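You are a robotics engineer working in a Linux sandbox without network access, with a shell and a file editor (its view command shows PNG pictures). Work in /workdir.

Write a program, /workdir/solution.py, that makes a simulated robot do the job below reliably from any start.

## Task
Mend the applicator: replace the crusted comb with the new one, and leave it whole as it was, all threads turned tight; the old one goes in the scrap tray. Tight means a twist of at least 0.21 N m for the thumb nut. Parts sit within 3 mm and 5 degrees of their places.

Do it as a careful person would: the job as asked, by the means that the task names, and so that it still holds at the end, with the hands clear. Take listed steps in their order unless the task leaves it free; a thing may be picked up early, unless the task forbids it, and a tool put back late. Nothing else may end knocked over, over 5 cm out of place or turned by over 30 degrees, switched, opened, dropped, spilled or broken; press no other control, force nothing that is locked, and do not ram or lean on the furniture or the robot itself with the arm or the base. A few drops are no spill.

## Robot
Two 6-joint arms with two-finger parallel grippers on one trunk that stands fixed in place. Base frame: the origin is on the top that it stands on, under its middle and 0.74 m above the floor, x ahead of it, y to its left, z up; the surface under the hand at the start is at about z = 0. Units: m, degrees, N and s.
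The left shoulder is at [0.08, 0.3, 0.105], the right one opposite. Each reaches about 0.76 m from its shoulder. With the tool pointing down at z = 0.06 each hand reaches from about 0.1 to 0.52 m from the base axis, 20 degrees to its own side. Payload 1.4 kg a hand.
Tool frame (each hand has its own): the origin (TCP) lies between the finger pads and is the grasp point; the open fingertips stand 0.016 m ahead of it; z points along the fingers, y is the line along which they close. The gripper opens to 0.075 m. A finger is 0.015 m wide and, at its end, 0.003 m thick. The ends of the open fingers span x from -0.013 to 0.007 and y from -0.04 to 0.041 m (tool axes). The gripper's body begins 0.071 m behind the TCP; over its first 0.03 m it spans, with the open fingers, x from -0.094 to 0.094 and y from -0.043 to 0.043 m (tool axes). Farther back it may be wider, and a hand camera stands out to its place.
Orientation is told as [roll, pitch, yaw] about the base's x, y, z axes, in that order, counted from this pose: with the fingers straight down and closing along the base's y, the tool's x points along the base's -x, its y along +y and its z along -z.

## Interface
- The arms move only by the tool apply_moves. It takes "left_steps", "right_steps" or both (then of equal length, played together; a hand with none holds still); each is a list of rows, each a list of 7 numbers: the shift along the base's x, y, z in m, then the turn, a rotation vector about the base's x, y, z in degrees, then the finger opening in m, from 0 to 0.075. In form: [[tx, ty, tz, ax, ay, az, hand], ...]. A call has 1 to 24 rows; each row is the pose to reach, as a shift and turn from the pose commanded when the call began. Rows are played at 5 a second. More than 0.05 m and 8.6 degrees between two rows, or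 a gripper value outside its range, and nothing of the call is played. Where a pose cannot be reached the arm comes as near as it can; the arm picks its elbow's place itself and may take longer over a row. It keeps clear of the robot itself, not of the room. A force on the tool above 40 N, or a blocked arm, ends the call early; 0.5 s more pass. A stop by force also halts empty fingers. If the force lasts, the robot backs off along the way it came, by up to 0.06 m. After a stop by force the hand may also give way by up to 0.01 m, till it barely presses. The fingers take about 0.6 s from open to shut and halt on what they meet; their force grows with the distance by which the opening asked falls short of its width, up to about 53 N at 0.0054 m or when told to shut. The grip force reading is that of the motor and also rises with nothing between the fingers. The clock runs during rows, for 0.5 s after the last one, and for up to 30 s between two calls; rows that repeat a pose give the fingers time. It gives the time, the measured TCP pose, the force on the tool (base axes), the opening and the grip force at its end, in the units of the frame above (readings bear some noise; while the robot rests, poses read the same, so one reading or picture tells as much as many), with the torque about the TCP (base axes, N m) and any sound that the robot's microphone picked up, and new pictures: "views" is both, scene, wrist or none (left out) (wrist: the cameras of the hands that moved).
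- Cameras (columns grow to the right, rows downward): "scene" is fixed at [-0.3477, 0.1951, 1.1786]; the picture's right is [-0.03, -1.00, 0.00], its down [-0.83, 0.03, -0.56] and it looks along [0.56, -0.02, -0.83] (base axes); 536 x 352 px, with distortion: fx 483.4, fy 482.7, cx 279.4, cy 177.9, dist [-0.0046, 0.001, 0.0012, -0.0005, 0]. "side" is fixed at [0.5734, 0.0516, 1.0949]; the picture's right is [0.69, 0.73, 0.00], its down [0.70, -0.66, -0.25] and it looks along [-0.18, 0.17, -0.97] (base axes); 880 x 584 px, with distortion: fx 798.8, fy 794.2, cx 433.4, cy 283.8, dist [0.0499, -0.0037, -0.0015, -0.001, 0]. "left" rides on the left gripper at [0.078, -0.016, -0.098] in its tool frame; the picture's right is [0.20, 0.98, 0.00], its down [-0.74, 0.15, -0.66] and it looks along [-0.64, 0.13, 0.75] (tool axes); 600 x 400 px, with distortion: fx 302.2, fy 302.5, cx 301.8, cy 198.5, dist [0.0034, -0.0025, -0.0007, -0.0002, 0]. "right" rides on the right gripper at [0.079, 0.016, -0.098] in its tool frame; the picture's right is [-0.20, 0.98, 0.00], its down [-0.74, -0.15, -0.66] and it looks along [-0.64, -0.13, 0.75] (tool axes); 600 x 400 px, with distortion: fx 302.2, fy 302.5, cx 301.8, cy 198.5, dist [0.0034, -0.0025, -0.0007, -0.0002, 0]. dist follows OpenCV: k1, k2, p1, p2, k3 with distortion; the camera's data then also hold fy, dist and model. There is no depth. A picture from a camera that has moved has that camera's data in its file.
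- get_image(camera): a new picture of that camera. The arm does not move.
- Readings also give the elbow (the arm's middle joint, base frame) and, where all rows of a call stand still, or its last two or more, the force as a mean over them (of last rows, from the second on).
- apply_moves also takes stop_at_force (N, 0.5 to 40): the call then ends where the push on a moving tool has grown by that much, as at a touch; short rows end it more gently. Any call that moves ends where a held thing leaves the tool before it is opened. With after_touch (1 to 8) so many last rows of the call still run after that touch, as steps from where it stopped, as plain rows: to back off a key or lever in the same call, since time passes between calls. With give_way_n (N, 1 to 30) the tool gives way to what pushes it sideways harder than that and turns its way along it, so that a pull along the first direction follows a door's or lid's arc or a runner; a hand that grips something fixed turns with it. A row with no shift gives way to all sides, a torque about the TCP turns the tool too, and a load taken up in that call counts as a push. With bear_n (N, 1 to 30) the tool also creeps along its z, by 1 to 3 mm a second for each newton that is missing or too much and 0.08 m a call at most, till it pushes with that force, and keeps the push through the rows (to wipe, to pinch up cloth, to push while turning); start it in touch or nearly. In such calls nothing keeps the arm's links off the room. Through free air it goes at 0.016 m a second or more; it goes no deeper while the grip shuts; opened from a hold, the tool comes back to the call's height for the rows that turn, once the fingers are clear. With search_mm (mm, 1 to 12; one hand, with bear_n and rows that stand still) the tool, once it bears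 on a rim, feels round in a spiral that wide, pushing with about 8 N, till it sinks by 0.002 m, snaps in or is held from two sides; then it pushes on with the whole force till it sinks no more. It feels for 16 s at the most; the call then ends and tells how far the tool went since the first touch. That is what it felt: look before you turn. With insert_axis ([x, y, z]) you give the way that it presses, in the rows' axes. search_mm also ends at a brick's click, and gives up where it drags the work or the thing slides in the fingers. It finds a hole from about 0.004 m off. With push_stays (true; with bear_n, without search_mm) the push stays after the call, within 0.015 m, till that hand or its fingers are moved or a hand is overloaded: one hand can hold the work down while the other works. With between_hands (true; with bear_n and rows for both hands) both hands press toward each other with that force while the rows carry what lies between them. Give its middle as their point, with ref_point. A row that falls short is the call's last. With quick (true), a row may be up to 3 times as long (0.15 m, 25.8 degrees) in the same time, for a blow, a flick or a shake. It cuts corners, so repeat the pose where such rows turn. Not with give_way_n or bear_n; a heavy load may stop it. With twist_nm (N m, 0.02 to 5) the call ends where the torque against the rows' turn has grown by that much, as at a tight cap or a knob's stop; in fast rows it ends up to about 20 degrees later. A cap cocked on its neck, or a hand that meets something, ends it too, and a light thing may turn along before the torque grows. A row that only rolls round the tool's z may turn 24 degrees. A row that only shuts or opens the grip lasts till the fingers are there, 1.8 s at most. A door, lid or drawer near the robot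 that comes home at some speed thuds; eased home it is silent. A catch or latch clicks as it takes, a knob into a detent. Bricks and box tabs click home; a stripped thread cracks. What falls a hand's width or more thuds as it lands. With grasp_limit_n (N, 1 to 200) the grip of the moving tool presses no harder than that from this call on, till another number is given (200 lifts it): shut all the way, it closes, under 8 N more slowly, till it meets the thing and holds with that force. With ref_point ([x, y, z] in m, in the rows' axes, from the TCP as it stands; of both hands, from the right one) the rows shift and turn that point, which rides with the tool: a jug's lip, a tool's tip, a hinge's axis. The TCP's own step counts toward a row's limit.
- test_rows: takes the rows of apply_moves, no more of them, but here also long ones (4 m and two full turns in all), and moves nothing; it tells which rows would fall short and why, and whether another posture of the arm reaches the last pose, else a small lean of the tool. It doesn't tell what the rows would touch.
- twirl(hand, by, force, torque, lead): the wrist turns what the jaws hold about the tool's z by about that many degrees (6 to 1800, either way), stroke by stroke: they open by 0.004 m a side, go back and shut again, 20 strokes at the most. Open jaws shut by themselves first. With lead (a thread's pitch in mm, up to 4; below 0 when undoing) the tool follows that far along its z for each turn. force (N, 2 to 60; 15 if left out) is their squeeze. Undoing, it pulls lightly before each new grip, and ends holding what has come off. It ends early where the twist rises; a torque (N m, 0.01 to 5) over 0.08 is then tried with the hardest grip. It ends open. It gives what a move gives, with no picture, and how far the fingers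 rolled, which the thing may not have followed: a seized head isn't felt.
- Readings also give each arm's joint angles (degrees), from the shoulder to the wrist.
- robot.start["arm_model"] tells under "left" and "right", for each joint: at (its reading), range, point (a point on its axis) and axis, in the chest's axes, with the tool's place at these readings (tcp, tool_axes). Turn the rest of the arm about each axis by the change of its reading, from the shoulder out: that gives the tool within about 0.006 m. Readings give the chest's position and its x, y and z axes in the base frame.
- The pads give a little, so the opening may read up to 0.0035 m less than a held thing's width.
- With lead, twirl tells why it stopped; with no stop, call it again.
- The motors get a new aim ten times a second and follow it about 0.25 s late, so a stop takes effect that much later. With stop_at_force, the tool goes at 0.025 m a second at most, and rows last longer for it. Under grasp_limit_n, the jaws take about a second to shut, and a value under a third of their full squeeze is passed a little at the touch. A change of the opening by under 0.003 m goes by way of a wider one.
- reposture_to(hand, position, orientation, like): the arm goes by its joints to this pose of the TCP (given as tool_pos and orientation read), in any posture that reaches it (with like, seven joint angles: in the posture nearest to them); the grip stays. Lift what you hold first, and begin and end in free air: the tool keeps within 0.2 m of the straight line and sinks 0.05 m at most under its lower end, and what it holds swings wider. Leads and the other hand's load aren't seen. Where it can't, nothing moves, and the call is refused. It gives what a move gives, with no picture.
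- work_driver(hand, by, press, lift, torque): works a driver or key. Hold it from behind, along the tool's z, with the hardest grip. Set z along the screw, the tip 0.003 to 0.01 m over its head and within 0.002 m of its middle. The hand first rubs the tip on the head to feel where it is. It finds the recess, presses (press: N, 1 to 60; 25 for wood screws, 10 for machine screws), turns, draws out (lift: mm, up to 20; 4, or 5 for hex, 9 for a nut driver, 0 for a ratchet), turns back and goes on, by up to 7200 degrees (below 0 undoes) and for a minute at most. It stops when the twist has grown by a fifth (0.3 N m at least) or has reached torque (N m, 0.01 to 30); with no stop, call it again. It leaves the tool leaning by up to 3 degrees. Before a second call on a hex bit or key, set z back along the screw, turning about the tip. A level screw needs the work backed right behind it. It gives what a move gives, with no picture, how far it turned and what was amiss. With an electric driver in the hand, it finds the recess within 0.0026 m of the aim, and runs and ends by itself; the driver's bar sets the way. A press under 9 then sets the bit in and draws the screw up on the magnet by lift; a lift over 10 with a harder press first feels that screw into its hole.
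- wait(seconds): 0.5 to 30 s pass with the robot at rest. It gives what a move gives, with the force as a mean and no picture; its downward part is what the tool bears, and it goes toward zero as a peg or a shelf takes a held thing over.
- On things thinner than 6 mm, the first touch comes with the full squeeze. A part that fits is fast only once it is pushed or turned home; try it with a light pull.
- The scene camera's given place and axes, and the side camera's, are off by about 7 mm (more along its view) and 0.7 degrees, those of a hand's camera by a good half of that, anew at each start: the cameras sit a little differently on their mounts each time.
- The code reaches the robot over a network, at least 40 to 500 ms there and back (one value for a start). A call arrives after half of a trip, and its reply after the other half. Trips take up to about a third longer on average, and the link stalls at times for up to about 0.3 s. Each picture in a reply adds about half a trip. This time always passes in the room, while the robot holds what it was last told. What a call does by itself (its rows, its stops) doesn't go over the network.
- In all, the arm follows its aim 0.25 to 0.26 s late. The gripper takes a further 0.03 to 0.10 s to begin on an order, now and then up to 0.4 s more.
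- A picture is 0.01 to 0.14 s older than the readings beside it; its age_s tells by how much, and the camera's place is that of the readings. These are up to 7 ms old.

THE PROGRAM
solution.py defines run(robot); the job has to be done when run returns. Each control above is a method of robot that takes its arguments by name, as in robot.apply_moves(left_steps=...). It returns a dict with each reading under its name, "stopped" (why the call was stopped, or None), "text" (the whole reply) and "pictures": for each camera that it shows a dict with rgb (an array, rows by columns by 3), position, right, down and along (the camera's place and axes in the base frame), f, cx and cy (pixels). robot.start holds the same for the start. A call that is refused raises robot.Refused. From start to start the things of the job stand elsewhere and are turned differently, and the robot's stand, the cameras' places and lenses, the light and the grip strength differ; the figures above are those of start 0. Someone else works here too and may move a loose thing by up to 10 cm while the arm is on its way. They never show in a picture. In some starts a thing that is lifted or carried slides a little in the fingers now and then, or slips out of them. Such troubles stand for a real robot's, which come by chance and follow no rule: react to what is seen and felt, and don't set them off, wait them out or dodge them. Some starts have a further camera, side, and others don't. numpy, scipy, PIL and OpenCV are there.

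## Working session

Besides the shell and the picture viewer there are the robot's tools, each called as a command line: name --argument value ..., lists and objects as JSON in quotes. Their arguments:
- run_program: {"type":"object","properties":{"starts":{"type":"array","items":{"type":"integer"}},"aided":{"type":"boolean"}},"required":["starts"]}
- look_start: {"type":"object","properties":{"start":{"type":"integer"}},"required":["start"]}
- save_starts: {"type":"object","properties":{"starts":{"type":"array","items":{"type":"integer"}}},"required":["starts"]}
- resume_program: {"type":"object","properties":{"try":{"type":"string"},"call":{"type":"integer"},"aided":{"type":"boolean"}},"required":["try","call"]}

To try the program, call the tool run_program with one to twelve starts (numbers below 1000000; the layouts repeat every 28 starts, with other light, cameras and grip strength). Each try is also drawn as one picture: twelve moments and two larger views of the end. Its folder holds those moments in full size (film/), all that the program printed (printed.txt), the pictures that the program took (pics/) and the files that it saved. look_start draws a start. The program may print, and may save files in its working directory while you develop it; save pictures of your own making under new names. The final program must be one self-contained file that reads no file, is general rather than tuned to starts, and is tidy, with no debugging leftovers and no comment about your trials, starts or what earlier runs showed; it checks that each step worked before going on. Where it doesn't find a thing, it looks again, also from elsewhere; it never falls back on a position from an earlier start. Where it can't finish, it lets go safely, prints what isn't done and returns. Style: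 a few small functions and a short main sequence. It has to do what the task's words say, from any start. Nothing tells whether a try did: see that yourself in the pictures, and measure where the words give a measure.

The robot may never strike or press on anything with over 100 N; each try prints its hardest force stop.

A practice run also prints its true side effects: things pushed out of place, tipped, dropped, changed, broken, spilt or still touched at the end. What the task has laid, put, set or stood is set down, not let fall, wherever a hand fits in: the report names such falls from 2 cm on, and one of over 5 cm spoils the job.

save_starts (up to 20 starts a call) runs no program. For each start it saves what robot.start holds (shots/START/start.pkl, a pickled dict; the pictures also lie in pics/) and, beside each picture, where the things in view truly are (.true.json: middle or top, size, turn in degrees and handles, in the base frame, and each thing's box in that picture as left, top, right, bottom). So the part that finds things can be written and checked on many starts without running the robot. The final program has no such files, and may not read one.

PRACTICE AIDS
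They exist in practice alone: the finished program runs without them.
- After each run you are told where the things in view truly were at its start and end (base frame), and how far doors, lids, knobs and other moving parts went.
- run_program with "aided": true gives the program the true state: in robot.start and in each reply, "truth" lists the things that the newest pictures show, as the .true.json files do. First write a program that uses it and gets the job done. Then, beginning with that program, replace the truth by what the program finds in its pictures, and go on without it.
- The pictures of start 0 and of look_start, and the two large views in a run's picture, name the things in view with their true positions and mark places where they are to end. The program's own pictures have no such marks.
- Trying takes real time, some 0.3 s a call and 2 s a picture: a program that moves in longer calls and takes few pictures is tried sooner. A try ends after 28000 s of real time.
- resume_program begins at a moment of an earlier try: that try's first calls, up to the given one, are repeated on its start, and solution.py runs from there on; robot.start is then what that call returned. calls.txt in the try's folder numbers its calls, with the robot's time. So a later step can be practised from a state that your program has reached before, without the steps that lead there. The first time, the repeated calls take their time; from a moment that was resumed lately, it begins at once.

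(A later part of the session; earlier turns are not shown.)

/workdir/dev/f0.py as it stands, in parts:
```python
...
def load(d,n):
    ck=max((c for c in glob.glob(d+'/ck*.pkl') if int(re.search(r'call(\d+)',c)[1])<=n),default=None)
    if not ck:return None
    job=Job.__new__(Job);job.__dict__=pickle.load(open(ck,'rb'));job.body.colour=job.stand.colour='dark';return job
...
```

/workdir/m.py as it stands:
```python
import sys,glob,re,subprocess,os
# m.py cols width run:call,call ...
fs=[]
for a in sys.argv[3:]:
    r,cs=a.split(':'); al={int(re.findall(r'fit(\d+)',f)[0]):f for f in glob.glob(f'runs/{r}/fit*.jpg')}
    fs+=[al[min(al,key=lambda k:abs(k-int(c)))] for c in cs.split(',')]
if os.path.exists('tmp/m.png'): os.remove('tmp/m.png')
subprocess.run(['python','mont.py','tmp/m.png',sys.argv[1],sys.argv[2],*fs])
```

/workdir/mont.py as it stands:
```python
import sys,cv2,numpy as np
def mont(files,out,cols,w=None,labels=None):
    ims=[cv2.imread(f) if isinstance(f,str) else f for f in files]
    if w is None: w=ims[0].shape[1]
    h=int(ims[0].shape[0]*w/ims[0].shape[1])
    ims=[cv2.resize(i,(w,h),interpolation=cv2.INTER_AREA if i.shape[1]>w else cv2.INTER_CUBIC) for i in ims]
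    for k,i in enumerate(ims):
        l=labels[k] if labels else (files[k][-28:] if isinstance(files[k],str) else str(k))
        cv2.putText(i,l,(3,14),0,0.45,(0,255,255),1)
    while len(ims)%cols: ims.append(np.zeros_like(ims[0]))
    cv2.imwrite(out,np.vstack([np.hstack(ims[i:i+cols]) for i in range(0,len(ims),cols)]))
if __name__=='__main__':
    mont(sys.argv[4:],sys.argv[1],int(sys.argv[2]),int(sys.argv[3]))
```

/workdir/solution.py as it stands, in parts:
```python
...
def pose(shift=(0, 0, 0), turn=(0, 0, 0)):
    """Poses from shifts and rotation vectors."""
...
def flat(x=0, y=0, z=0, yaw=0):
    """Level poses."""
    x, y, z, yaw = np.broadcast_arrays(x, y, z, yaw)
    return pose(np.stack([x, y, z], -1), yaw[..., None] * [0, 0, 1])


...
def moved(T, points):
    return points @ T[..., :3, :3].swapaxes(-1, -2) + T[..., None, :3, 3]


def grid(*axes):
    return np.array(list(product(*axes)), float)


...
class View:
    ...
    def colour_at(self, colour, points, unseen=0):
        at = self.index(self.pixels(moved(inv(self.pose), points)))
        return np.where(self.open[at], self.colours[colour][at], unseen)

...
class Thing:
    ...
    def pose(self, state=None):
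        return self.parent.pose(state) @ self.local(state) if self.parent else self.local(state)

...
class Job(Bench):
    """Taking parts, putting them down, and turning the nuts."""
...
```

```bash
cd /workdir; cat src/d_steps.py src/e_main.py
```

```text
# ---------------------------------------------------------------- the steps

BACK, HOVER = flat(z=-22), flat(z=28)  # the way from a grasp: back along the fingers, then up
OVER_RIB = 96  # the height from which the fingers clear the comb's rib
TIGHT, TIGHT_ENOUGH = .42, .3  # N m: the twist to aim for, and the least that surely is over the 0.21 asked
STAGES = {COMB: rolled([0, -20, -45, -70, -90, -105]), BAR: rolled([0, -45, 45, -55, 55]),
          NUT: pitched([0, -20, 20, -45, 45, -90, 90, -105, 105, 180])}
WIGGLE = flat(yaw=5 * np.sin(np.linspace(0, 2 * np.pi, 17)))
PROBES = [(0, 0)] * 3 + [(1.7 * np.cos(a), 1.7 * np.sin(a)) for a in np.radians([0, 120, 240, 60, 180, 300])]


class Job(Bench):
    """Taking parts, putting them down, and turning the nuts."""

    def __init__(self, robot):
        super().__init__(robot)
        self.shunned, self.tight = [], []

    # ------------------------------------------------------------ choosing

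    @staticmethod
    def gape(thing):
        return thing.grip.width + thing.grip.play * (1.5 if thing.doubt is LAID and thing.shape is not COMB else 1)

    @staticmethod
    def spins(thing):
        """The turns about its own axis that do not matter: any for a nut, none for the other parts."""
        return TWINS[NUT] if thing.shape is NUT else pose()[None]

    def table_places(self, thing):
        """Poses on bare table near the applicator, and a cost for each. A tumbled part is righted in stages."""
        cells = np.moveaxis(np.mgrid[-800:1100:8., -800:1100:8., :1], 0, -1)[:, :, 0]
        bare = np.max([view.colour_at('table', cells) for view in self.views], 0)
        bearing, reach, yaw = RANDOM.uniform([-95, 150, 0], [95, 560, 360], (20000, 3)).T
        places = flat(*self.worker.pivots[0, :2], yaw=bearing) @ flat(reach, yaw=yaw)
        under = moved(places, np.vstack([marks for _, _, marks in thing.shape.marks])) - cells[0, 0]
        under = tuple(np.rint(under[..., :2] / 8).astype(int).T)
        room = self.distance(cells + [0, 0, 8], thing)[under].min(0)
        costs = abs(reach - 290) / 8 + (45 - room).clip(0) + 300 * (1 - bare[under].mean(0))
        costs += norm((places - thing.pose())[:, :3, 3], axis=1) / 10
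        costs += (abs(inv(self.body.pose()) @ places)[:, 1, 3] - 220).clip(0)
        costs += sum((100 - norm(places[:, :3, 3] - spot, axis=1)).clip(0) for spot in self.shunned)
        best = np.argsort(costs + 1000 * (room < 10))[(np.arange(150) ** 1.35).astype(int)]
        best = best[room[best] >= 10]
        if thing in (self.bar, self.new):
            grasps, gape = GRIPS[thing.shape][0].tools, GRIPS[thing.shape][0].width + 14
            taking = self.effort(self.worker, places[best, None] @ grasps, gape, thing)
            mounting = self.effort(self.worker, self.body.pose() @ thing.seat @ grasps, gape, thing, *self.assembly())
            costs[best] += (taking + mounting).min(1).clip(0, 300)
        tilts = STAGES[thing.shape][tilt_of(STAGES[thing.shape]) < tilt_of(thing.pose()) + 10]
        places, costs = thing.shape.grounded(places[best, None] @ tilts), costs[best, None] + 3 * tilt_of(tilts)
        return places.reshape(-1, 4, 4), costs.ravel()

    def tray_places(self, thing):
        x, y, yaw = grid((-8, 0, 8), (-8, 0, 8), (0, 180)).T
        return self.tray.pose() @ flat(x, y, TRAY_FLOOR, yaw) @ flat(y=-thing.shape.middle[1]), 3 * (abs(x) + abs(y))

    def choices(self, thing, places, costs, mounting):
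        """The effort, arm, grasp and place for the easier ways of moving the part with its present grip."""
        grasps, spins, gape, choices = thing.grip.tools, self.spins(thing), self.gape(thing), []
        goals = thing.pose() @ spins[:, None] @ grasps
        fuss = thing.grip.costs + RANDOM.uniform(0, 8 * self.mishaps, goals.shape[:2])
        for arm in [self.worker] if mounting else self.arms:
            taking = fuss + self.effort(arm, goals, gape, *self.group(thing))
            taking[self.blind(goals @ arm.camera.local(), thing)] += np.inf if mounting else 60
            for j in np.argsort(taking.min(0))[:40 * (len(places) > 0)]:
                if taking[:, j].min() < min(map(itemgetter(0), choices), default=np.inf) + 50:
                    putting = costs + self.effort(arm, places @ grasps[j], gape, thing, *self.assembly() * mounting)
                    place = places[putting.argmin()]
                    choices += zip(taking[:, j] + putting.min(), repeat(arm), spins @ grasps[j], place @ inv(spins))
        return sorted((choice for choice in choices if choice[0] < np.inf), key=itemgetter(0))[:80]

    def plan(self, thing, places, costs=0, mounting=False):
        """Picks a grip for moving the part, and gives the easiest arm, grasp and place; None if there is none."""
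        for grip in GRIPS[thing.shape][:1] if mounting else GRIPS[thing.shape][1:3 if thing.doubt is ASKEW else 2]:
            thing.grip = grip
            for _, arm, grasp, place in self.choices(thing, places, costs, mounting):
                tools = np.array([thing.pose() @ grasp, HOVER @ thing.pose() @ grasp @ BACK, place @ grasp])
                if all(arm.may_take(q, self.gape(thing)) for q in arm.solve(tools)):
                    return arm, grasp, place

    def plan_mounting(self, thing):
        return self.plan(thing, self.body.pose() @ thing.seat @ self.spins(thing), mounting=True)

    # ------------------------------------------------------------ carrying

    def reach_for(self, arm, thing, grasp):
        """Brings the open fingers around the part. They only go down once a look shows them lined up."""
        def goal():
            return flat(z=thing.grip.dip) @ thing.pose() @ grasp

        def lines_up(stage):
            arm.settle(goal() @ stage)
            self.look(arm, thing)
            return norm(gap(goal() @ stage, arm.pose())[:3] * [1, 1, .6]) < 5.5
        self.travel(arm, arm.solve(HOVER @ goal() @ BACK), self.gape(thing))
        self.look(arm, thing)
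        for _ in range(4):
            if lines_up(BACK) and lines_up(pose()):
                break
        if norm(gap(goal(), arm.pose())[:3]) > 35:
            raise Failed(f'something is in the way to the {thing.name}')
        arm.settle(goal())
        if thing.grip.dip:
            arm.slide(flat(z=-4) @ thing.pose() @ grasp, 4)

    def take(self, arm, thing):
        """Grips the part and lifts it: straight up, or at a slant if it lies loose with little room above."""
        arm.grip(0)
        if not self.holds(arm, thing):
            raise Failed(f'the fingers missed the {thing.name}')
        aside = (0, -20, 20) if thing.doubt in (SPOTTED, LAID) else [0]
        lifts = pose(grid(aside, aside, [np.clip(STUD_TOP + 20 - thing.pose()[2, 3], 15, 45)])) @ arm.pose()
        arm.held = thing.put(arm, inv(arm.pose()) @ thing.pose(), IN_HAND)
        room = self.clearance(arm, *arm.spheres(arm.solve(lifts), arm.width, thing)).min(-1)
        arm.slide(lifts[room.clip(None, 12).argmax()], 8)
        self.look(arm)

    def release(self, arm, parent, rest, doubt):
        thing, arm.held = arm.held.put(parent, rest, doubt), None
        arm.grip(self.gape(thing))
        arm.follow([arm.q, *arm.solve(np.array([pose(), HOVER]) @ arm.pose() @ BACK)], 12)

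    def set_down(self, arm, place):
        """Lays the held part on the table or in the tray, if the place looks free from just above it."""
        thing = arm.held
        self.shunned.append(place[:3, 3])
        above = flat(z=45) @ place @ inv(thing.local())
        self.travel(arm, arm.solve(above))
        arm.settle(above, within=4)
        view = self.look(arm)
        ground = moved(flat(*place[:2, 3], 0, yaw_of(place)), thing.shape.marks[1][2] * [1, 1, 0])
        ground = ground[~thing.hides(ground, view.pose[:3, 3], 4)]
        if view.share_of('red' if self.in_tray(place[:3, 3]) else 'table', ground) < .6:
            raise Failed(f'the place for the {thing.name} is not free')
        arm.slide(flat(z=-3) @ place @ inv(thing.local()), 7)
        if thing.points()[:, 2].min() > 16 + 3 * self.mishaps:
            raise Failed(f'the {thing.name} did not come down')
        self.shunned.pop()
        self.release(arm, None, flat(*(thing.pose() - place)[:2, 3]) @ place, LAID)
        if tilt_of(place) > 5:
            return self.find_again(thing)
        self.look(arm, thing)

    def lay_aside(self, arm):
        places, costs = self.table_places(arm.held)
        costs = costs + self.effort(arm, flat(z=8) @ places @ inv(arm.held.local()), self.gape(arm.held))
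        if not np.isfinite(costs).any():
            raise Failed(f'there is no place for the {arm.held.name}')
        self.set_down(arm, places[costs.argmin()])

    def carry(self, thing, choice=None):
        """Moves the part as planned, or else to a handy place on the table."""
        choice = choice or self.plan(thing, *self.table_places(thing))
        if not choice:
            raise Failed(f'no hand can get at the {thing.name}')
        arm, grasp, place = choice
        self.reach_for(arm, thing, grasp)
        self.take(arm, thing)
        self.set_down(arm, place)

    def lower_on_studs(self, arm, seat):
        """Lines the held part's holes up with the studs, wiggles it on and lowers it to this pose on the body."""
        thing = arm.held

        def tool(x, y, z):
            return self.body.pose() @ flat(x, y, z - seat[2, 3]) @ seat @ inv(thing.local())

        def height():
            self.look(arm, self.body)
            return (inv(self.body.pose()) @ thing.pose())[2, 3]
        self.travel(arm, arm.solve(tool(0, -18 - thing.shape.points[:, 1].max(), STUD_TOP + 14)))
        self.look(arm, self.body)
        arm.settle(tool(0, 0, STUD_TOP + 11))
        self.look(arm, self.body)
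        for x, y in PROBES:
            arm.slide(tool(x, y, STUD_TOP + 8), 5)
            arm.slide(tool(x, y, STUD_TOP - 9), 2)
            arm.play(arm.aim @ thing.local() @ WIGGLE @ inv(thing.local()))
            if height() < STUD_TOP - 2:
                arm.slide(tool(x, y, seat[2, 3] - 5), 4)
                if height() < seat[2, 3] + 3:
                    return
            arm.allow_for(gap(arm.pose(), tool(x, y, STUD_TOP)) * [1, 1, 0, 0, 0, 1])
        raise Failed(f'the {thing.name} does not go on the studs')

    # ------------------------------------------------------------ turning the nuts

    def reach_for_nut(self, arm, nut, way):
        """Brings the fingers around the nut; gives the hand's yaws for its longest stroke (way 1: anticlockwise)."""
        for rows in (10, 8, 6, 4):
            yaws = np.arange(0, 360, 5)[:, None] + way * 23 * np.arange(rows + 1)
            tools = self.body.pose() @ flat(nut.seat[0, 3], 0, 100, yaws) @ DOWN
            effort = self.effort(arm, tools, 40, *self.assembly()).sum(1)
            if effort.min() < np.inf:
                yaws = yaws[effort.argmin()]
                self.reach_for(arm, nut, flat(0, 0, self.nut_grasp(nut) - nut.rest[2, 3], yaws[0]) @ DOWN)
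                return yaws
        raise Failed(f'there is no room to turn the {nut.name}')

    @staticmethod
    def nut_grasp(nut):
        return max((nut.rest @ NUT_HEAD)[2, 3] + Grip.PINCH, OVER_RIB)

    def rolls(self, arm, nut, yaws, lead=PITCH):
        """Aims that follow the nut along its thread while the hand rolls through these yaws, and hardly shifts."""
        heights = self.nut_grasp(nut) + lead * (yaws - yaws[0]) / 360
        aims = arm.reading(arm.solve(self.body.pose() @ flat(nut.seat[0, 3], 0, heights, yaws) @ DOWN))
        middle, shifts = len(yaws) // 2, aims[:, :3, 3] - aims[:, :3, 3].mean(0)
        aims[:, :3, :3] = (aims[middle] @ flat(yaw=yaws[middle] - yaws))[:, :3, :3]
        aims[:, :3, 3] -= shifts * (1 - 1.8 / max(1.8, *norm(np.diff(shifts, axis=0), axis=1)))
        return aims

    def wind_back(self, arm, nut, aims):
        """Lets go of the nut and rolls back along these aims to the first."""
        now = norm(gap(aims, arm.aim)[:, 3:], axis=1).argmin()
        arm.play([arm.aim, nudged(arm.aim, gap(aims[now], arm.aim) / 2), *aims[now::-1]], self.gape(nut))
        arm.allow_for(gap(arm.read, aims[0]) * [0, 0, 1, 0, 0, 0])

    @staticmethod
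    def resists(arm, aims, friction):
        """Rolls through these aims. A nut that does not follow takes a twist, or pushes the hand aside."""
        with suppress(Failed):
            arm.play(aims)
            return arm.torque > friction + .08 or norm(gap(arm.read, arm.aim)[:2]) > 4.5
        return True

    def stroke(self, arm, nut, yaws, squeeze, lead=PITCH, wary=False):
        """Turns the nut through these yaws. A wary stroke goes bit by bit, and tells if the nut began to resist."""
        aims = self.rolls(arm, nut, yaws, lead)
        self.wind_back(arm, nut, aims)
        friction = max(-arm.torque, .08)
        arm.play(aims[[0, 0, 0]], [arm.opening] * 2 + [nut.grip.width - squeeze])
        if not wary:
            arm.play(aims[1:])
        elif any(self.resists(arm, part, friction) for part in np.array_split(aims[1:], len(aims) // 2)):
            return True
        if not self.holds(arm, nut):
            raise Failed(f'the fingers missed the {nut.name}')
        height = np.clip(nut.rest[2, 3] + PITCH * (yaws[-1] - yaws[0]) / 360, NUT_SEAT, THREAD_END)
        nut.put(self.body, flat(nut.seat[0, 3], 0, height), THREADED)

    def unscrew(self, arm, nut):
        """Turns the nut until a light pull takes it along, and lifts it off."""
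        yaws = self.reach_for_nut(arm, nut, 1)
        for count in range(int(12 * 360 / np.ptp(yaws))):
            self.stroke(arm, nut, yaws, 12 if count < 2 else 5)
            if nut.rest[2, 3] == THREAD_END:
                aim, height = arm.aim, arm.read[2, 3]
                arm.rise(14, 5)
                if arm.read[2, 3] > height + 4:
                    nut.put(self.body, flat(z=arm.read[2, 3] - height) @ nut.rest, THREADED)
                    return self.take(arm, nut)
                arm.play([aim])
        raise Failed(f'the {nut.name} does not come off')

    def twist(self, arm, nut, yaws):
        """Turns the nut by small steps with the hardest grip. Gives the twist on it, less the wrist's friction."""
        self.wind_back(arm, nut, self.rolls(arm, nut, yaws))
        aims, twists = self.rolls(arm, nut, yaws[0] - 4 * np.arange(1, 18)), []
        arm.play(aims[[0, 1, 2, 2, 2]])
        friction = max(arm.torque, 0)
        arm.grip(0)
        for aim in aims[3:]:
            arm.play([aim] * 3)
            twists.append(arm.torque - friction)
            if twists[-1] > TIGHT or len(twists) > 3 and max(twists) < .12:
                break
        return max(twists) * self.holds(arm, nut)

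    def screw_down(self, arm, nut):
        """Runs the nut down till it resists, turns it tight, and checks that it lies on the bar."""
        yaws = self.reach_for_nut(arm, nut, -1)
        for _ in range(int(10 * 360 / np.ptp(yaws))):
            lead = 3 * PITCH if nut.rest[2, 3] > THREAD_END - 2 else PITCH
            if self.stroke(arm, nut, yaws, 4.5, lead, wary=True) and self.twist(arm, nut, yaws) > TIGHT_ENOUGH:
                arm.grip(self.gape(nut))
                arm.rise(30)
                self.look(arm, nut.put(self.body, flat(nut.seat[0, 3], 0, NUT_SEAT), THREADED))
                if nut.local()[2, 3] < NUT_SEAT + 3:
                    return self.tight.append(nut)
                break
        raise Failed(f'the {nut.name} does not run down its thread')

    # ------------------------------------------------------------ mishaps

    def in_tray(self, points):
        return (abs(moved(inv(self.tray.pose()), np.atleast_2d(points))[:, :2]) < TRAY.points[:, :2].max(0)).all()

    def find_again(self, thing):
        """Finds a part that fell or was moved, and notes whether it lies on its studs, flat, or askew."""
        def apart(a, b):
            return norm(moved(a, thing.shape.points) - moved(b, thing.shape.points), axis=-1).max(-1)
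        former = flat(*thing.pose()[:2, 3], 0, yaw_of(thing.pose()))
        self.lost_at = former[:3, 3]
        self.find(thing.put(None, former, TUMBLED), fallen=True)
        twins = thing.pose() @ TWINS[thing.shape]
        place = twins[norm(gap(twins, former)[:, 3:], axis=1).argmin()]
        level = flat(*place[:2, 3], TRAY_FLOOR * self.in_tray(place[:3, 3]), yaw_of(place))
        seat = self.body.pose() @ thing.seat
        if thing.shape is NUT and norm(thing.middle() - seat[:3, 3] - [0, 0, 7]) < 13:
            height = np.clip(thing.middle()[2] - NUT.middle[2], NUT_SEAT, THREAD_END)
            with suppress(Failed):
                return self.look(self.busy, thing.put(self.body, flat(thing.seat[0, 3], 0, height), THREADED))
        propped = self.distance(moved(flat(z=2) @ level, thing.shape.points), thing, *self.scenery).min() < -1.5
        if apart(twins, seat).min() < 5:
            thing.put(self.body, thing.seat, SEATED)
        elif apart(place, level) < 7 and not propped:
            thing.put(None, level, LAID)
        else:
            grounded = thing.shape.grounded(place)
            thing.put(None, grounded if (place - grounded)[2, 3] < 3.5 else place, ASKEW)

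    def free_hand(self):
        """Lays aside what the hand still holds, or else opens it, and takes it up out of the way."""
        arm = self.busy
        if arm.held and not self.holds(arm, arm.held):
            arm.held.put(None, arm.held.pose(), TUMBLED)
            arm.held = None
        if not arm.held:
            arm.grip(min(arm.width + 9, WIDE))
        arm.rise(np.clip(135 - arm.pose()[2, 3], 1, 50), 8)
        if arm.held:
            self.look(arm)
            self.lay_aside(arm)

    def start_afresh(self, thing, known):
        """Goes back to what was known before a mishap, and finds what may have moved."""
        former = thing.pose()
        self.belief.restore(known)
        for arm in self.arms:
            self.belief.loosen(arm.slop, Arm.SLOP)
        thing.put(None, former, TUMBLED)
        if thing is self.old:
            self.find(self.tray)
        self.find_again(thing)

    def see_to(self, step, thing):
        """Repeats a step till it tells that it is done. After a mishap it first finds the part again."""
        mishap, self.mishaps, known = None, 0, self.belief.state()
        for _ in range(14):
            try:
                if mishap:
                    self.free_hand()
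                    self.start_afresh(thing, known)
                    mishap = None
                if step(thing):
                    return
            except Failed as failure:
                mishap, self.mishaps = failure, self.mishaps + 1
        raise mishap or Failed(f'the {thing.name} cannot be brought to its place')

    # ------------------------------------------------------------ steps: each goes on a bit, or tells that it is done

    def lay_ready(self, thing):
        return self.plan_mounting(thing) or self.carry(thing)

    def take_off(self, thing):
        if thing.parent is self.body and thing.shape is NUT:
            self.unscrew(self.worker, thing)
            return self.lay_aside(self.worker)
        if thing.doubt is LAID and not self.in_tray(thing.middle()):
            return True
        self.carry(thing)

    def scrap(self, thing):
        choice = self.plan(thing, *self.tray_places(thing))
        if choice or not self.in_tray(thing.points()):
            self.carry(thing, choice)
        if self.in_tray(thing.middle()):
            self.inspect(self.tray, thing)
        return self.in_tray(thing.points())

    def put_on(self, thing):
        if thing.parent is self.body:
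            if thing.shape is NUT and thing not in self.tight:
                return self.screw_down(self.worker, thing)
            self.inspect(self.body, thing)
            return True
        choice = self.plan_mounting(thing)
        if not choice:
            return self.carry(thing)
        arm, grasp, seat = choice
        seat = inv(self.body.pose()) @ seat
        self.reach_for(arm, thing, grasp)
        self.take(arm, thing)
        self.lower_on_studs(arm, seat)
        self.release(arm, self.body, thing.seat, THREADED if thing.shape is NUT else SEATED)

    def withdraw(self):
        """Lets go, and takes the hand out of the way."""
        for _ in range(3):
            with suppress(Failed):
                self.free_hand()
                break
        with suppress(Failed):
            self.travel(self.busy, self.busy.parked)


def run(robot):
    job = Job(robot)
    steps = [(job.lay_ready, job.new),
             *((job.take_off, part) for part in (*job.nuts, job.bar)),
             (job.scrap, job.old),
             *((job.put_on, part) for part in (job.new, job.bar, *job.nuts[::-1]))]
    try:
        job.survey()
        while steps:
            job.see_to(*steps[0])
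            del steps[0]
    except Failed as failure:
        undone = (f"{step.__name__.replace('_', ' ')} the {part.name}" for step, part in steps)
        print(f"Stopped: {failure}. Not done: {', '.join(undone)}.")
    finally:
        job.withdraw()
```

```bash
cd /workdir; python m.py 2 700 049_start217:195,199,203,208; grep -n "new comb" runs/049_start217/log.txt 2>/dev/null | head -20; ls runs/049_start217 | head; cat dev/x2.py; cat build.sh; ls dev
```

```text
20:  4     3    SPOT ('new comb', 1, np.float32(0.97), array([ 358.7, -243. ,    0. ,    0. ,    0. ,   81.4]))
21:  4     3    SPOT ('new comb', 1, np.float32(0.99), array([ 349.9, -240.5,    0. ,    0. ,    0. ,   81.2]))
22:  4     3    SPOT ('new comb', 1, 0, False)
23:  4     3    SPOT ('new comb', 1, np.float32(0.97), array([ 356.8, -239.8,    0. ,    0. ,    0. ,   78.8]))
24:  4     3    SPOT ('new comb', 1, np.float32(0.99), array([ 351.7, -241.1,    0. ,   -0. ,   -0. ,  -98.7]))
39: 10    13 > find new comb
40: 10    13 > recognise new comb
43: 13    21    SPOT ('new comb', 1, np.float32(0.92), array([ 361.5, -251.6,    0. ,   -0. ,   -0. ,  -96. ]))
44: 13    21    fit new comb 1 n 403 merit 21 share 0.29 change [ 3.  -5.9 -7.4 -1.1  0.3  0.6] local [ 359.1 -245.6    0.     0.     0.   -96.9] off [-0.2 -0.  -0.2 -2.1  1.6 -0.3] 0.6s
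45: 13    21    fit new comb 1 n 442 merit 260 share 0.83 change [ 2.2 -2.4 -2.2 -0.7 -2.2  0.7] local [ 362.1 -248.6    0.    -0.     0.1   82.5] off [-0.1 -0.4 -0.2 -2.4  2.4 -0.3] 0.7s
46: 13    21 > plan new comb
47: 13    21 > plan new comb
49: 16    21 > reach_for new comb
52: 19    33    fit new comb 1 n 183 merit 121 share 0.89 change [-1.1 -2.3  0.1 -0.2  1.   4.9] local [ 359.1 -249.8   -0.    -0.     0.1   78.3] off [ 0.   0.1  0.   0.2  0.8 -0.6] 0.6s
54: 19    33    SHARE ('new comb', np.float64(0.89))
56: 21    35    fit new comb 1 n 185 merit 118 share 0.86 change [-0.9  1.  -0.1  0.3  0.1  0.2] local [ 360.1 -250.9   -0.     0.     0.1   78.1] off [ 0.   0.   0.  -0.   1.  -0.6] 0.6s
58: 21    35    SHARE ('new comb', np.float64(0.86))
60: 23    37    fit new comb 1 n 178 merit 101 share 0.80 change [ 0.  -0.3  0.7 -0.1 -0.1 -0.1] local [ 359.6 -250.8   -0.     0.     0.1   78.2] off [ 0.   0.1  0.1  0.   0.9 -0.6] 0.5s
62: 23    37    SHARE ('new comb', np.float64(0.81))
64: 24    38 > take new comb
calls.txt
ck01_call038.pkl
ck02_call090.pkl
ck03_call141.pkl
ck04_call165.pkl
ck05_call190.pkl
ck06_call319.pkl
ck07_call351.pkl
ck08_call471.pkl
film
def steps(job):
    return [(job.take_off, t) for t in (*job.nuts, job.bar)] + [(job.scrap, job.old)] + [(job.put_on, t) for t in (job.new, job.bar, *job.nuts[::-1])]
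def main(job, first):
    if not first: job.survey(); job.see_to(job.lay_ready, job.new)
    for k, step in enumerate(steps(job), 1):
        if k >= first: checkpoint(job, k); log('=== STEP', k); job.see_to(*step)
    job.travel(job.busy, job.busy.parked)
#!/bin/bash
# usage: build.sh dev/xN.py [checkpoint]
cd /workdir; (cat src/a_core.py src/b_arm.py src/c_job.py src/d_steps.py dev/tail.py; echo "RESUME = '$2'"; cat dev/head.py $1) > solution.py
a1.py
a2.py
a3.py
a4.py
a5.py
a6.py
a7.py
a8.py
b0.py
b1.py
b2.py
base0.py
c0.py
c1.py
c2.py
c3.py
calls.py
drops.py
e1.py
e2.py
e3.py
exp0.py
f0.py
f1.py
f2.py
fake.py
fake2.py
fake3.py
fakes.sh
g1.py
h1.py
h2.py
h3.py
h4.py
h5.py
h6.py
head.py
map.py
sub.py
sum.py
t1.py
tail.py
tq.py
vis0.py
x1.py
x10.py
x11.py
x12.py
x13.py
x14.py
x2.py
x3.py
x4.py
x5.py
x6.py
x7.py
x8.py
x9.py
```

View /workdir/tmp/m.png

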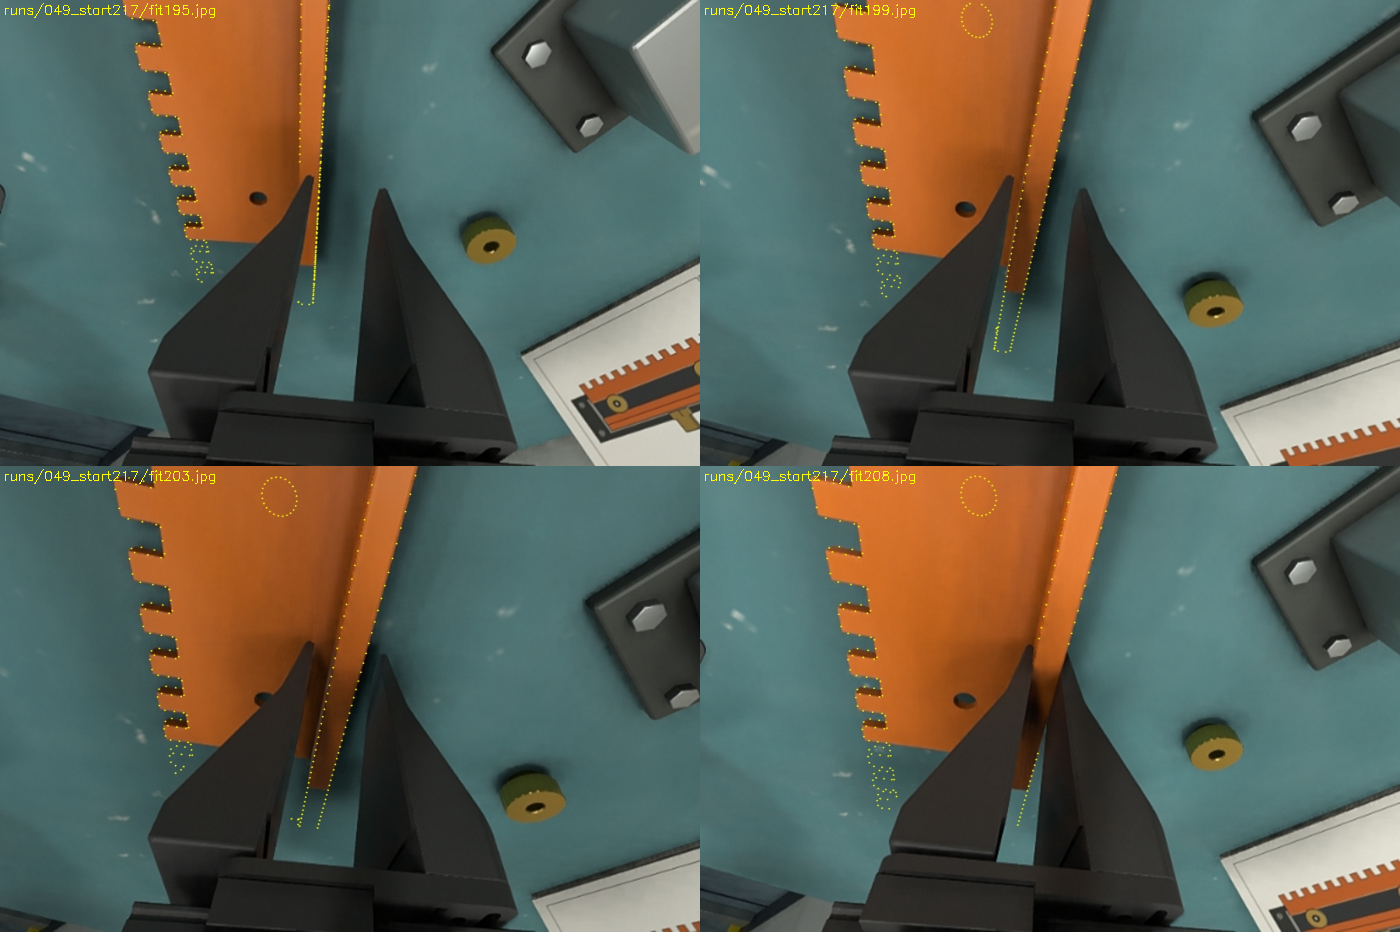

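```bash
cd /workdir; cat dev/c3.py; cat dev/head.py; ls runs/049_start217/pics | sed -n 1,6p; ls runs/*/ck04* | wc -l; ls runs/*/ck04* | cut -d/ -f2 | cut -d_ -f1 | uniq -c; cat src/b_arm.py
```

```text
import sys,glob,os
os.makedirs('tmp/x',exist_ok=True);src=open('solution.py').read();ck=os.path.abspath(glob.glob(sys.argv[1])[0]);os.chdir('tmp/x');exec(src)
job=Job.__new__(Job);job.__dict__=pickle.load(open(ck,'rb'))
exec(sys.stdin.read())
import sys, types
_m = types.ModuleType('sol'); sys.modules['sol'] = _m
for _c in (Arm, Belief, Thing, View, Shape, Spy): _c.__module__ = 'sol'; setattr(_m, _c.__name__, _c)
def named(n): return globals()[n]
named.__module__ = 'sol'; _m.named = named
_names = {id(globals()[n]): n for n in 'BODY FITTING COMB BAR NUT TRAY LEAFLET WALL'.split()}
Shape.__reduce_ex__ = lambda s, p: (named, (_names[id(s)],)) if id(s) in _names else object.__reduce_ex__(s, p)
def begin(robot):
    spy = Spy(robot)
    if RESUME:
        job = Job.__new__(Job); job.__dict__ = pickle.load(open(RESUME, 'rb')); job.robot = spy; job.lost_at = np.zeros(3)
        for a in job.arms: a.robot = spy
        if not hasattr(job, 'wall'):
            job.wall = Thing(job.belief, 'wall', WALL).put(None, job.body.pose(), 0); job.things.append(job.wall); job.scenery = [job.leaflet, job.wall, job.stand]
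        CALLS[0] = int(RESUME[-7:-4]); return job, int(RESUME[-14:-12])
    job = Job(spy)
    for u in robot.start.get('truth', ()):
        if u['name'] == 'clamp bar': job.A = flat(*(1000 * np.array(u['centre'][:2])), 0, u['yaw'])
    return job, 0
def _fix(t, st):
    t.__dict__ = st
    for d in (SPOTTED, LAID, SEATED, THREADED, TUMBLED, ASKEW):
        if isinstance(t.doubt, list) and t.doubt == d: t.doubt = d
Thing.__setstate__ = _fix
def run(robot):
    import traceback
    try: main(*begin(robot))
    except Exception as e: log(traceback.format_exc()); print('FAIL', repr(e)[:150])
Grip.__module__ = 'sol'; _m.Grip = Grip
def _fix2(t, st):
    _fix(t, st)
    if 'grip' not in st: t.grip = GRIPS[t.shape][0] if t.shape in GRIPS else None
Thing.__setstate__ = _fix2
000_left.json
000_left.png
000_right.json
000_right.png
000_scene.json
000_scene.png
135
      4 013
      4 015
      7 017
      8 018
      8 019
      7 021
      8 024
     11 025
      8 029
     12 032
     10 039
     10 040
     10 042
     10 043
      8 047
     10 049


# ---------------------------------------------------------------- arms

WIDE, LIMB, REACH = 75, 42, 620  # the gripper's full opening; the radius of the arm's links; how far it gets


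def damped_step(slopes, miss, damping):
    """The change of the joint angles that best makes up for a miss."""
    return np.linalg.solve(slopes @ slopes.swapaxes(-1, -2) + damping * np.eye(6), slopes @ miss[..., None])[..., 0]


class Arm:
    """One arm. It truly stands where its joints, each off by an unknown angle, put it, give or take some slop."""
    JOINTS, SLOP = [0, 1, 3, 4, 5, 6], [3, 3, 4, .5, .5, .5]
    FINGER_SPHERES = ((3, 1.5, 13.5, 2.5), (-6, 1.5, 12.5, 2.5), (2, 2.5, 4, 4), (-13, 2.5, 3, 4), (0, 3, -11, 6),
                      (-12, 3, -12, 6), (-24, 3, -12, 6), (0, 8, -28, 7.5), (-4, 12, -48, 14), (-25, 6, -48, 26))

    def __init__(self, robot, side, belief):
        self.robot, self.side, self.belief, self.held, self.opening = robot, side, belief, None, WIDE
        self.mirror = np.array([1, 1 if side == 'left' else -1, 1])
        model, chest = robot.start['arm_model'][side], pose(1000 * np.array(robot.start['chest position']))
        chest[:3, :3] = np.transpose(robot.start['chest axes'])
        self.home, limits, pivots, axes = (np.array(model[k])[self.JOINTS] for k in ('at', 'range', 'point', 'axis'))
        self.low, self.high = limits[:, 0] + [3, 3, 26, 2, 3, 6], limits[:, 1] - [3, 3, 10, 2, 3, 6]
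        self.pivots, self.axes = moved(chest, 1000 * pivots), axes @ chest[:3, :3].T
        self.tool = chest @ pose(1000 * np.array(model['tcp']),
                                 Rotation.from_matrix(np.transpose(model['tool_axes'])).as_rotvec(degrees=True))
        self.levers = np.radians(np.cross(self.axes, self.tool[:3, 3] - self.pivots))
        self.offsets, self.slop = belief.add([.4, .7, .7, 2.5, 2.5, 2.5]), belief.add(self.SLOP)
        self.note(robot.start)
        self.aim = self.seen_at = self.read
        self.camera = Thing(belief, 'camera').put(self, inv(self.read) @ View(robot.start['pictures'][side]).pose,
                                                  [2.5, 2.5, 5, .3, .3, .3])
        outline = [line(a, b, 2) for finger in self.fingers(WIDE) for a, b in zip(finger, finger[1:])]
        self.jaws = Thing(belief, 'fingers', Shape(edges=outline)).put(self, pose(), 0)
        self.parked = self.raised(40, 200, -40)

    def note(self, reply):
        self.reply = reply
        self.width, self.torque = 1000 * reply[self.side + '_opening'], reply[self.side + '_moment'][2]
        turn = Rotation.from_euler('xyz', reply[self.side + '_orientation'], degrees=True).as_rotvec(degrees=True)
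        self.read = pose(1000 * np.array(reply[self.side + '_tool_pos']), turn) @ DOWN
        self.q = np.array(reply[self.side + '_joint angles'])[self.JOINTS]
        self.q += damped_step(self.slopes(self.q), gap(self.read, self.reading(self.q)), .1)

    def links(self, q):
        turns = pose(self.pivots, self.axes * (q - self.home)[..., None]) @ pose(-self.pivots)
        return np.stack(list(accumulate(np.moveaxis(turns, -3, 0), np.matmul)), -3)

    def reading(self, q):
        return self.links(q)[..., -1, :, :] @ self.tool

    def slopes(self, q):
        links = self.links(q)
        axes = (links[..., :3, :3] @ self.axes[..., None])[..., 0]
        levers = (links[..., -1:, :, :] @ self.tool)[..., :3, 3] - moved(links, self.pivots[:, None])[..., 0, :]
        return np.concatenate([np.radians(np.cross(axes, levers)), axes], -1)

    def pose(self, state=None, q=None):
        """The tool's true pose."""
        state = self.belief.mean if state is None else state
        offsets, slop = state[..., self.offsets], state[..., self.slop]
        tool = self.reading((self.q if q is None else q) + offsets)
        return pose(slop[..., :3] - offsets @ self.levers) @ tool @ pose(turn=slop[..., 3:])

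    def solve(self, goals):
        """Joint angles for these true poses. Where one is out of reach, the tool leans to get there."""
        def bearing(T):
            return np.degrees(np.arctan2(T[..., 1, 3] - self.pivots[0, 1], T[..., 0, 3] - self.pivots[0, 0]))
        swing = bearing(goals) - bearing(self.tool)
        q = np.zeros(swing.shape + (6,)) + self.home
        q[..., 0] += swing * self.axes[0, 2]
        q[..., 5] += (yaw_of(goals) - yaw_of(self.tool) - swing) * np.sign(self.axes[5, 2])
        q[..., 5] = (q[..., 5] + 180) % 360 - 180
        weights = np.array([1, 1, 1, .4, .4, 3])
        for _ in range(14):
            q = q.clip(self.low, self.high)
            slopes, miss = self.slopes(q) * weights, gap(goals, self.pose(q=q)) * weights
            for _ in range(3):
                step = damped_step(slopes, miss, .01)
                slopes = slopes * ~((q <= self.low) & (step < 0) | (q >= self.high) & (step > 0))[..., None]
            q = q + step / (abs(step).max(-1, keepdims=True) / 20).clip(1)
        return q.clip(self.low, self.high)

    def raised(self, bearing, reach, yaw):
        """Joint angles that hold the hand high over the table; the angles count outward."""
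        bearing, yaw = bearing * self.mirror[1], yaw * self.mirror[1]
        return self.solve(flat(*self.pivots[0, :2], yaw=bearing) @ flat(reach, 0, 230, yaw - bearing) @ DOWN)

    def fingers(self, opening):
        return [(finger + [0, sign * opening / 2, 0]) * self.mirror for finger, sign in zip(FINGERS, (-1, 1))]

    def spheres(self, q, opening, load=None):
        """Centres and radii of spheres that cover the arm beyond its shoulder, the hand and its load."""
        pivots = moved(self.links(q), self.pivots[:, None])[..., 0, :]
        limbs = np.stack([np.interp([1.6, 2, 2.3, 2.6, 3, 4, 5], range(6), row) for row in np.eye(6)], 1) @ pivots
        hand = [(86, -16 * self.mirror[1], -100, 35), *grid((-70, -20), (-42, 0, 42), [-98], [30]),
                *((x, sign * (opening / 2 + y), z, r) for sign in (-1, 1) for x, y, z, r in self.FINGER_SPHERES)]
        if load:
            hand += [(*point, 1) for point in moved(load.local(), load.shape.points[::16])]
        hand = np.array(hand)
        return np.concatenate([limbs, moved(self.pose(q=q), hand[:, :3])], -2), np.r_[[LIMB] * 7, hand[:, 3]]

    def view(self, picture=None):
        """A picture from the hand's camera, with the hand itself masked out."""
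        view = View(picture or self.robot.get_image(camera=self.side)['pictures'][self.side])
        way, self.seen_at = gap(self.read, self.seen_at), self.read
        self.belief.loosen(self.slop, (.5 + norm(way) / 120) * np.array([1, 1, 1, .25, .25, .25]))
        if self.width > WIDE - 1:
            EdgeFit(view, self.camera, [self.jaws], []).apply()
        hand = np.zeros_like(view.open)
        hand[int(.79 * len(hand)):] = 1
        for finger in self.fingers(self.width):
            cv2.fillPoly(hand, [np.int32(view.pixels(moved(inv(self.camera.local()), finger)))], 1)
        view.open[cv2.dilate(hand, np.ones((11, 11))) > 0] = 0
        view.pose = self.camera.pose()
        return view

    def send(self, call, aims, openings):
        rows = np.c_[gap(aims, self.aim), openings] / [1000, 1000, 1000, 1, 1, 1, 1000]
        try:
            return call(**{self.side + '_steps': rows.tolist()})
        except self.robot.Refused as refusal:
            raise Failed(f'a move was refused: {refusal}')

    def may_take(self, q, opening=WIDE):
        """Whether the robot, by its own measure, keeps clear of its body with the arm at these joint angles."""
        verdict = self.send(self.robot.test_rows, self.reading(np.linspace(self.q, q, 10)), [opening] * 10)['text']
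        return "robot's body" not in verdict or 'last pose' not in verdict

    def play(self, aims, openings=None):
        """Goes through these poses, given as they will be read."""
        openings = np.broadcast_to(self.opening if openings is None else openings, len(aims))
        for part in np.array_split(np.arange(len(aims)), -(-len(aims) // 24)):
            self.note(self.send(self.robot.apply_moves, np.array(aims)[part], openings[part]))
            self.aim, self.opening = aims[part[-1]], openings[part[-1]]
            if self.reply['stopped'] or any(key.startswith(self.side + ' hand') for key in self.reply):
                self.aim = self.read
                raise Failed(self.reply['stopped'] or 'the arm fell short')

    def follow(self, path, pace=30, opening=None):
        """Goes along a path of joint angles, by about this many mm a row."""
        fine = np.linspace(0, len(path) - 1, 2000)
        aims = self.reading(np.stack([np.interp(fine, range(len(path)), q) for q in np.transpose(path)], 1))
        aims = nudged(aims, np.linspace(gap(self.aim, aims[0]), 0, len(aims)))
        steps = gap(aims[1:], aims[:-1])
        rows = np.cumsum(np.maximum(norm(steps[:, :3], axis=1) / pace, norm(steps[:, 3:], axis=1) / 7.5) + 1e-9)
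        ends = np.linspace(0, rows[-1], int(rows[-1]) + 2)[1:]
        self.play(aims[1 + np.searchsorted(rows, ends).clip(None, len(rows) - 1)], opening)

    def slide(self, goal, pace=15, opening=None):
        """Goes straight to a true pose."""
        way = np.linspace(0, gap(goal, self.pose()), 5)[1:]
        self.follow([self.q, *self.solve(nudged(self.pose(), way))], pace, opening)

    def rise(self, height, pace=15):
        self.slide(flat(z=height) @ self.pose(), pace)

    def allow_for(self, miss):
        """From now on, leads every aim by most of what the arm has just missed one by."""
        lead = .6 * miss.clip(-4, 4)
        self.aim = nudged(self.aim, lead)
        return lead

    def settle(self, goal, within=1.5):
        """Goes to a true pose, and makes up for what friction and load leave over, unless something is in the way."""
        self.slide(goal)
        start, lead = self.read, 0
        for _ in range(5):
            miss = gap(self.read, self.reading(self.solve(goal)))
            if norm(miss * [1, 1, .5, .5, .5, 1]) < within:
                return
            lead += self.allow_for(miss)
            self.slide(goal)
        if norm(lead) > 4 + 2 * norm(gap(self.read, start)):
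            self.aim = nudged(self.aim, -lead)

    def grip(self, opening):
        self.play([self.aim], opening)
```

```bash
cd /workdir; ls runs/049_start217/pics | tail -5; cat runs/049_start217/pics/$(ls runs/049_start217/pics | grep json | tail -1); echo; head -12 runs/049_start217/calls.txt; grep -n "def load\|pics" dev/*.py | head
```

```text
645_left.png
649_left.json
649_left.png
650_left.json
650_left.png
{"position": [0.2909, 0.1917, 0.2468], "right": [0.3834, -0.9172, -0.1085], "down": [-0.8372, -0.3947, 0.3785], "along": [-0.39, -0.0543, -0.9192], "f": 302.2, "cx": 301.8, "cy": 198.5, "fy": 302.5, "dist": [0.0034, -0.0025, -0.0007, -0.0002, 0], "model": "radial", "age_s": 0.054}
1 3.1 s apply_moves
2 3.2 s get_image
3 3.5 s get_image
4 3.6 s get_image
5 7.0 s test_rows
6 8.7 s apply_moves
7 8.8 s get_image
8 10.2 s test_rows
9 13.2 s apply_moves
10 13.3 s get_image
11 16.5 s test_rows
12 21.2 s apply_moves
dev/a6.py:27:def load(run,idx,parts):
dev/b0.py:10:        v=View(p);th=json.load(open(f'shots/{s}/pics/000_{c}.true.json'))['things'];H,W=v.mask.shape
dev/b1.py:9:    for c in d['pictures']: th.update({t['name']:t for t in json.load(open(f'shots/{s}/pics/000_{c}.true.json'))['things']})
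dev/b2.py:7:    d=pickle.load(open(f'shots/{s}/start.pkl','rb'));th={t['name']:t for t in json.load(open(f'shots/{s}/pics/000_side.true.json'))['things']}['applicator leaflet']
dev/c0.py:14:def load(f):
dev/f0.py:7:    fs=sorted((f for f in glob.glob(d+'/pics/*.json') if '/000_' not in f and 'true' not in f),key=lambda f:int(f.split('/')[-1].split('_')[0]))
dev/f0.py:11:def load(d,n):
dev/fake.py:19:for c in start['pictures']: th.update({t['name']:t for t in json.load(open(f'../../shots/{sys.argv[1]}/pics/000_{c}.true.json'))['things']})
dev/fake2.py:19:for c in start['pictures']: th.update({t['name']:t for t in json.load(open(f'../../shots/{sys.argv[1]}/pics/000_{c}.true.json'))['things']})
dev/fake3.py:19:for c in start['pictures']: th.update({t['name']:t for t in json.load(open(f'../../shots/{sys.argv[1]}/pics/000_{c}.true.json'))['things']})
```

```bash
cd /workdir; cat > dev/k1.py <<'E'
import sys,glob,os,json
os.makedirs('tmp/x',exist_ok=True);src=open('solution.py').read();os.chdir('tmp/x');exec(src)
from PIL import Image
def cases():
  for run in sorted(sum((glob.glob(f'/workdir/runs/{r}_*') for r in ('039','040','042','043','049')),[])):
    for k,name in ((1,'new'),(2,'n0'),(4,'bar'),(5,'old')):
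        ck=glob.glob(f'{run}/ck0{k}_*')
        if not ck: continue
        job=Job.__new__(Job);job.__dict__=pickle.load(open(ck[0],'rb'));call=int(ck[0][-7:-4])
        if not hasattr(job,'scenery'): job.scenery=[job.leaflet,job.stand]
        arm=job.busy
        fs=[f for f in glob.glob(f'{run}/pics/*_{arm.side}.json') if int(os.path.basename(f)[:3])<=call]
        f=max(fs); p=json.load(open(f)); p['rgb']=np.array(Image.open(f[:-5]+'.png').convert('RGB'))
        view=arm.view(p)
        yield run[-12:],name,job,arm,view,(job.nuts[0] if name=='n0' else getattr(job,name))
exec(sys.stdin.read())
E
python dev/k1.py <<'E' 2>&1 | tail -170
import warnings; warnings.simplefilter('ignore')
S=np.array([0,-80,-60,-40,-20,20,40,60,80])
rows=[]
for run,name,job,arm,view,t in cases():
    if name=='n0': continue
    P=t.pose()@flat(S)
    ends=lambda x: grid(x,np.linspace(*np.percentile(t.shape.marks[0][2][:,1],[0,100])*.8,5),[t.shape.boxes[0,1,2]])
    inside=view.colour_at('table',moved(P,ends([-97,-88,88,97]))).sum(-1)
    outside=view.colour_at(t.colour,moved(P,ends([-122,-113,113,122]))).sum(-1)
    rows.append((name,run,np.round(inside).astype(int),np.round(outside).astype(int)))
for r in sorted(rows,key=lambda r:r[:2]):
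    if r[0]!='old' or r[2][0]+r[3][0]>0: print(*r)
E
```

```text
Traceback (most recent call last):
  File "/workdir/dev/k1.py", line 16, in <module>
    exec(sys.stdin.read())
    ~~~~^^^^^^^^^^^^^^^^^^
  File "<string>", line 4, in <module>
  File "/workdir/dev/k1.py", line 13, in cases
    f=max(fs); p=json.load(open(f)); p['rgb']=np.array(Image.open(f[:-5]+'.png').convert('RGB'))
ValueError: max() iterable argument is empty
```

```bash
cd /workdir; for r in runs/039_* runs/04[0-9]_*; do echo -n "$(basename $r):$(ls $r/pics | wc -l) "; done; echo; ls runs/049_start217/pics | grep png | tr '\n' ' '
```

```text
039_start133:0 039_start134:0 039_start135:0 039_start136:0 039_start137:0 039_start138:0 039_start139:0 039_start140:0 039_start141:0 039_start142:0 040_start143:204 040_start144:168 040_start145:246 040_start146:176 040_start147:176 040_start148:168 040_start149:168 040_start152:202 040_start153:184 040_start154:188 041_start145:82 042_start155:178 042_start156:170 042_start157:188 042_start158:180 042_start159:182 042_start160:168 042_start161:180 042_start162:168 042_start163:168 042_start164:194 043_start165:192 043_start166:198 043_start167:166 043_start168:216 043_start169:174 043_start170:178 043_start171:178 043_start172:168 043_start173:196 043_start174:186 044_start175:168 044_start176:170 044_start177:176 044_start178:180 044_start179:180 044_start180:196 044_start181:184 044_start182:224 044_start183:256 044_start184:170 045_start183:16 046_start183:32 047_start185:274 047_start186:312 047_start187:184 047_start188:168 047_start189:272 047_start190:252 047_start191:288 047_start192:694 048_start191:58 049_start193:180 049_start194:182 049_start195:180 049_start196:188 049_start198:180 049_start199:182 049_start201:190 049_start217:240 049_start218:178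 049_start220:180 
000_left.png 000_right.png 000_scene.png 000_side.png 002_left.png 003_scene.png 004_side.png 008_left.png 011_left.png 015_left.png 023_right.png 025_right.png 027_right.png 032_right.png 037_right.png 042_right.png 049_left.png 053_left.png 055_left.png 103_left.png 106_left.png 111_left.png 114_left.png 116_left.png 119_left.png 163_left.png 166_left.png 170_left.png 176_left.png 179_left.png 181_left.png 188_left.png 192_left.png 196_left.png 202_left.png 204_left.png 206_left.png 210_left.png 215_left.png 219_left.png 222_left.png 223_left.png 229_left.png 233_left.png 237_left.png 242_left.png 245_left.png 249_left.png 253_left.png 255_left.png 260_left.png 262_left.png 266_left.png 268_left.png 273_left.png 275_left.png 279_left.png 282_left.png 286_left.png 288_left.png 293_left.png 295_left.png 299_left.png 301_left.png 306_left.png 308_left.png 310_left.png 313_left.png 317_left.png 320_left.png 324_left.png 327_left.png 332_left.png 336_left.png 339_left.png 343_left.png 345_left.png 349_left.png 353_left.png 356_left.png 361_left.png 362_left.png 367_left.png 370_left.png 373_left.png 377_left.png 379_left.png 383_left.png 387_left.png 389_left.png 394_left.png 395_left.png 400_left.png 403_left.png 408_left.png 412_left.png 414_left.png 418_left.png 422_left.png 424_left.png 428_left.png 433_left.png 435_left.png 515_left.png 519_left.png 520_left.png 525_left.png 529_left.png 531_left.png 535_left.png 537_left.png 540_left.png 545_left.png 547_left.png 552_left.png 555_left.png 557_left.png 645_left.png 649_left.png 650_left.png ls: cannot access 'runs/039_start133/pics': No such file or directory
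ls: cannot access 'runs/039_start134/pics': No such file or directory
ls: cannot access 'runs/039_start135/pics': No such file or directory
ls: cannot access 'runs/039_start136/pics': No such file or directory
ls: cannot access 'runs/039_start137/pics': No such file or directory
ls: cannot access 'runs/039_start138/pics': No such file or directory
ls: cannot access 'runs/039_start139/pics': No such file or directory
ls: cannot access 'runs/039_start140/pics': No such file or directory
ls: cannot access 'runs/039_start141/pics': No such file or directory
ls: cannot access 'runs/039_start142/pics': No such file or directory
```

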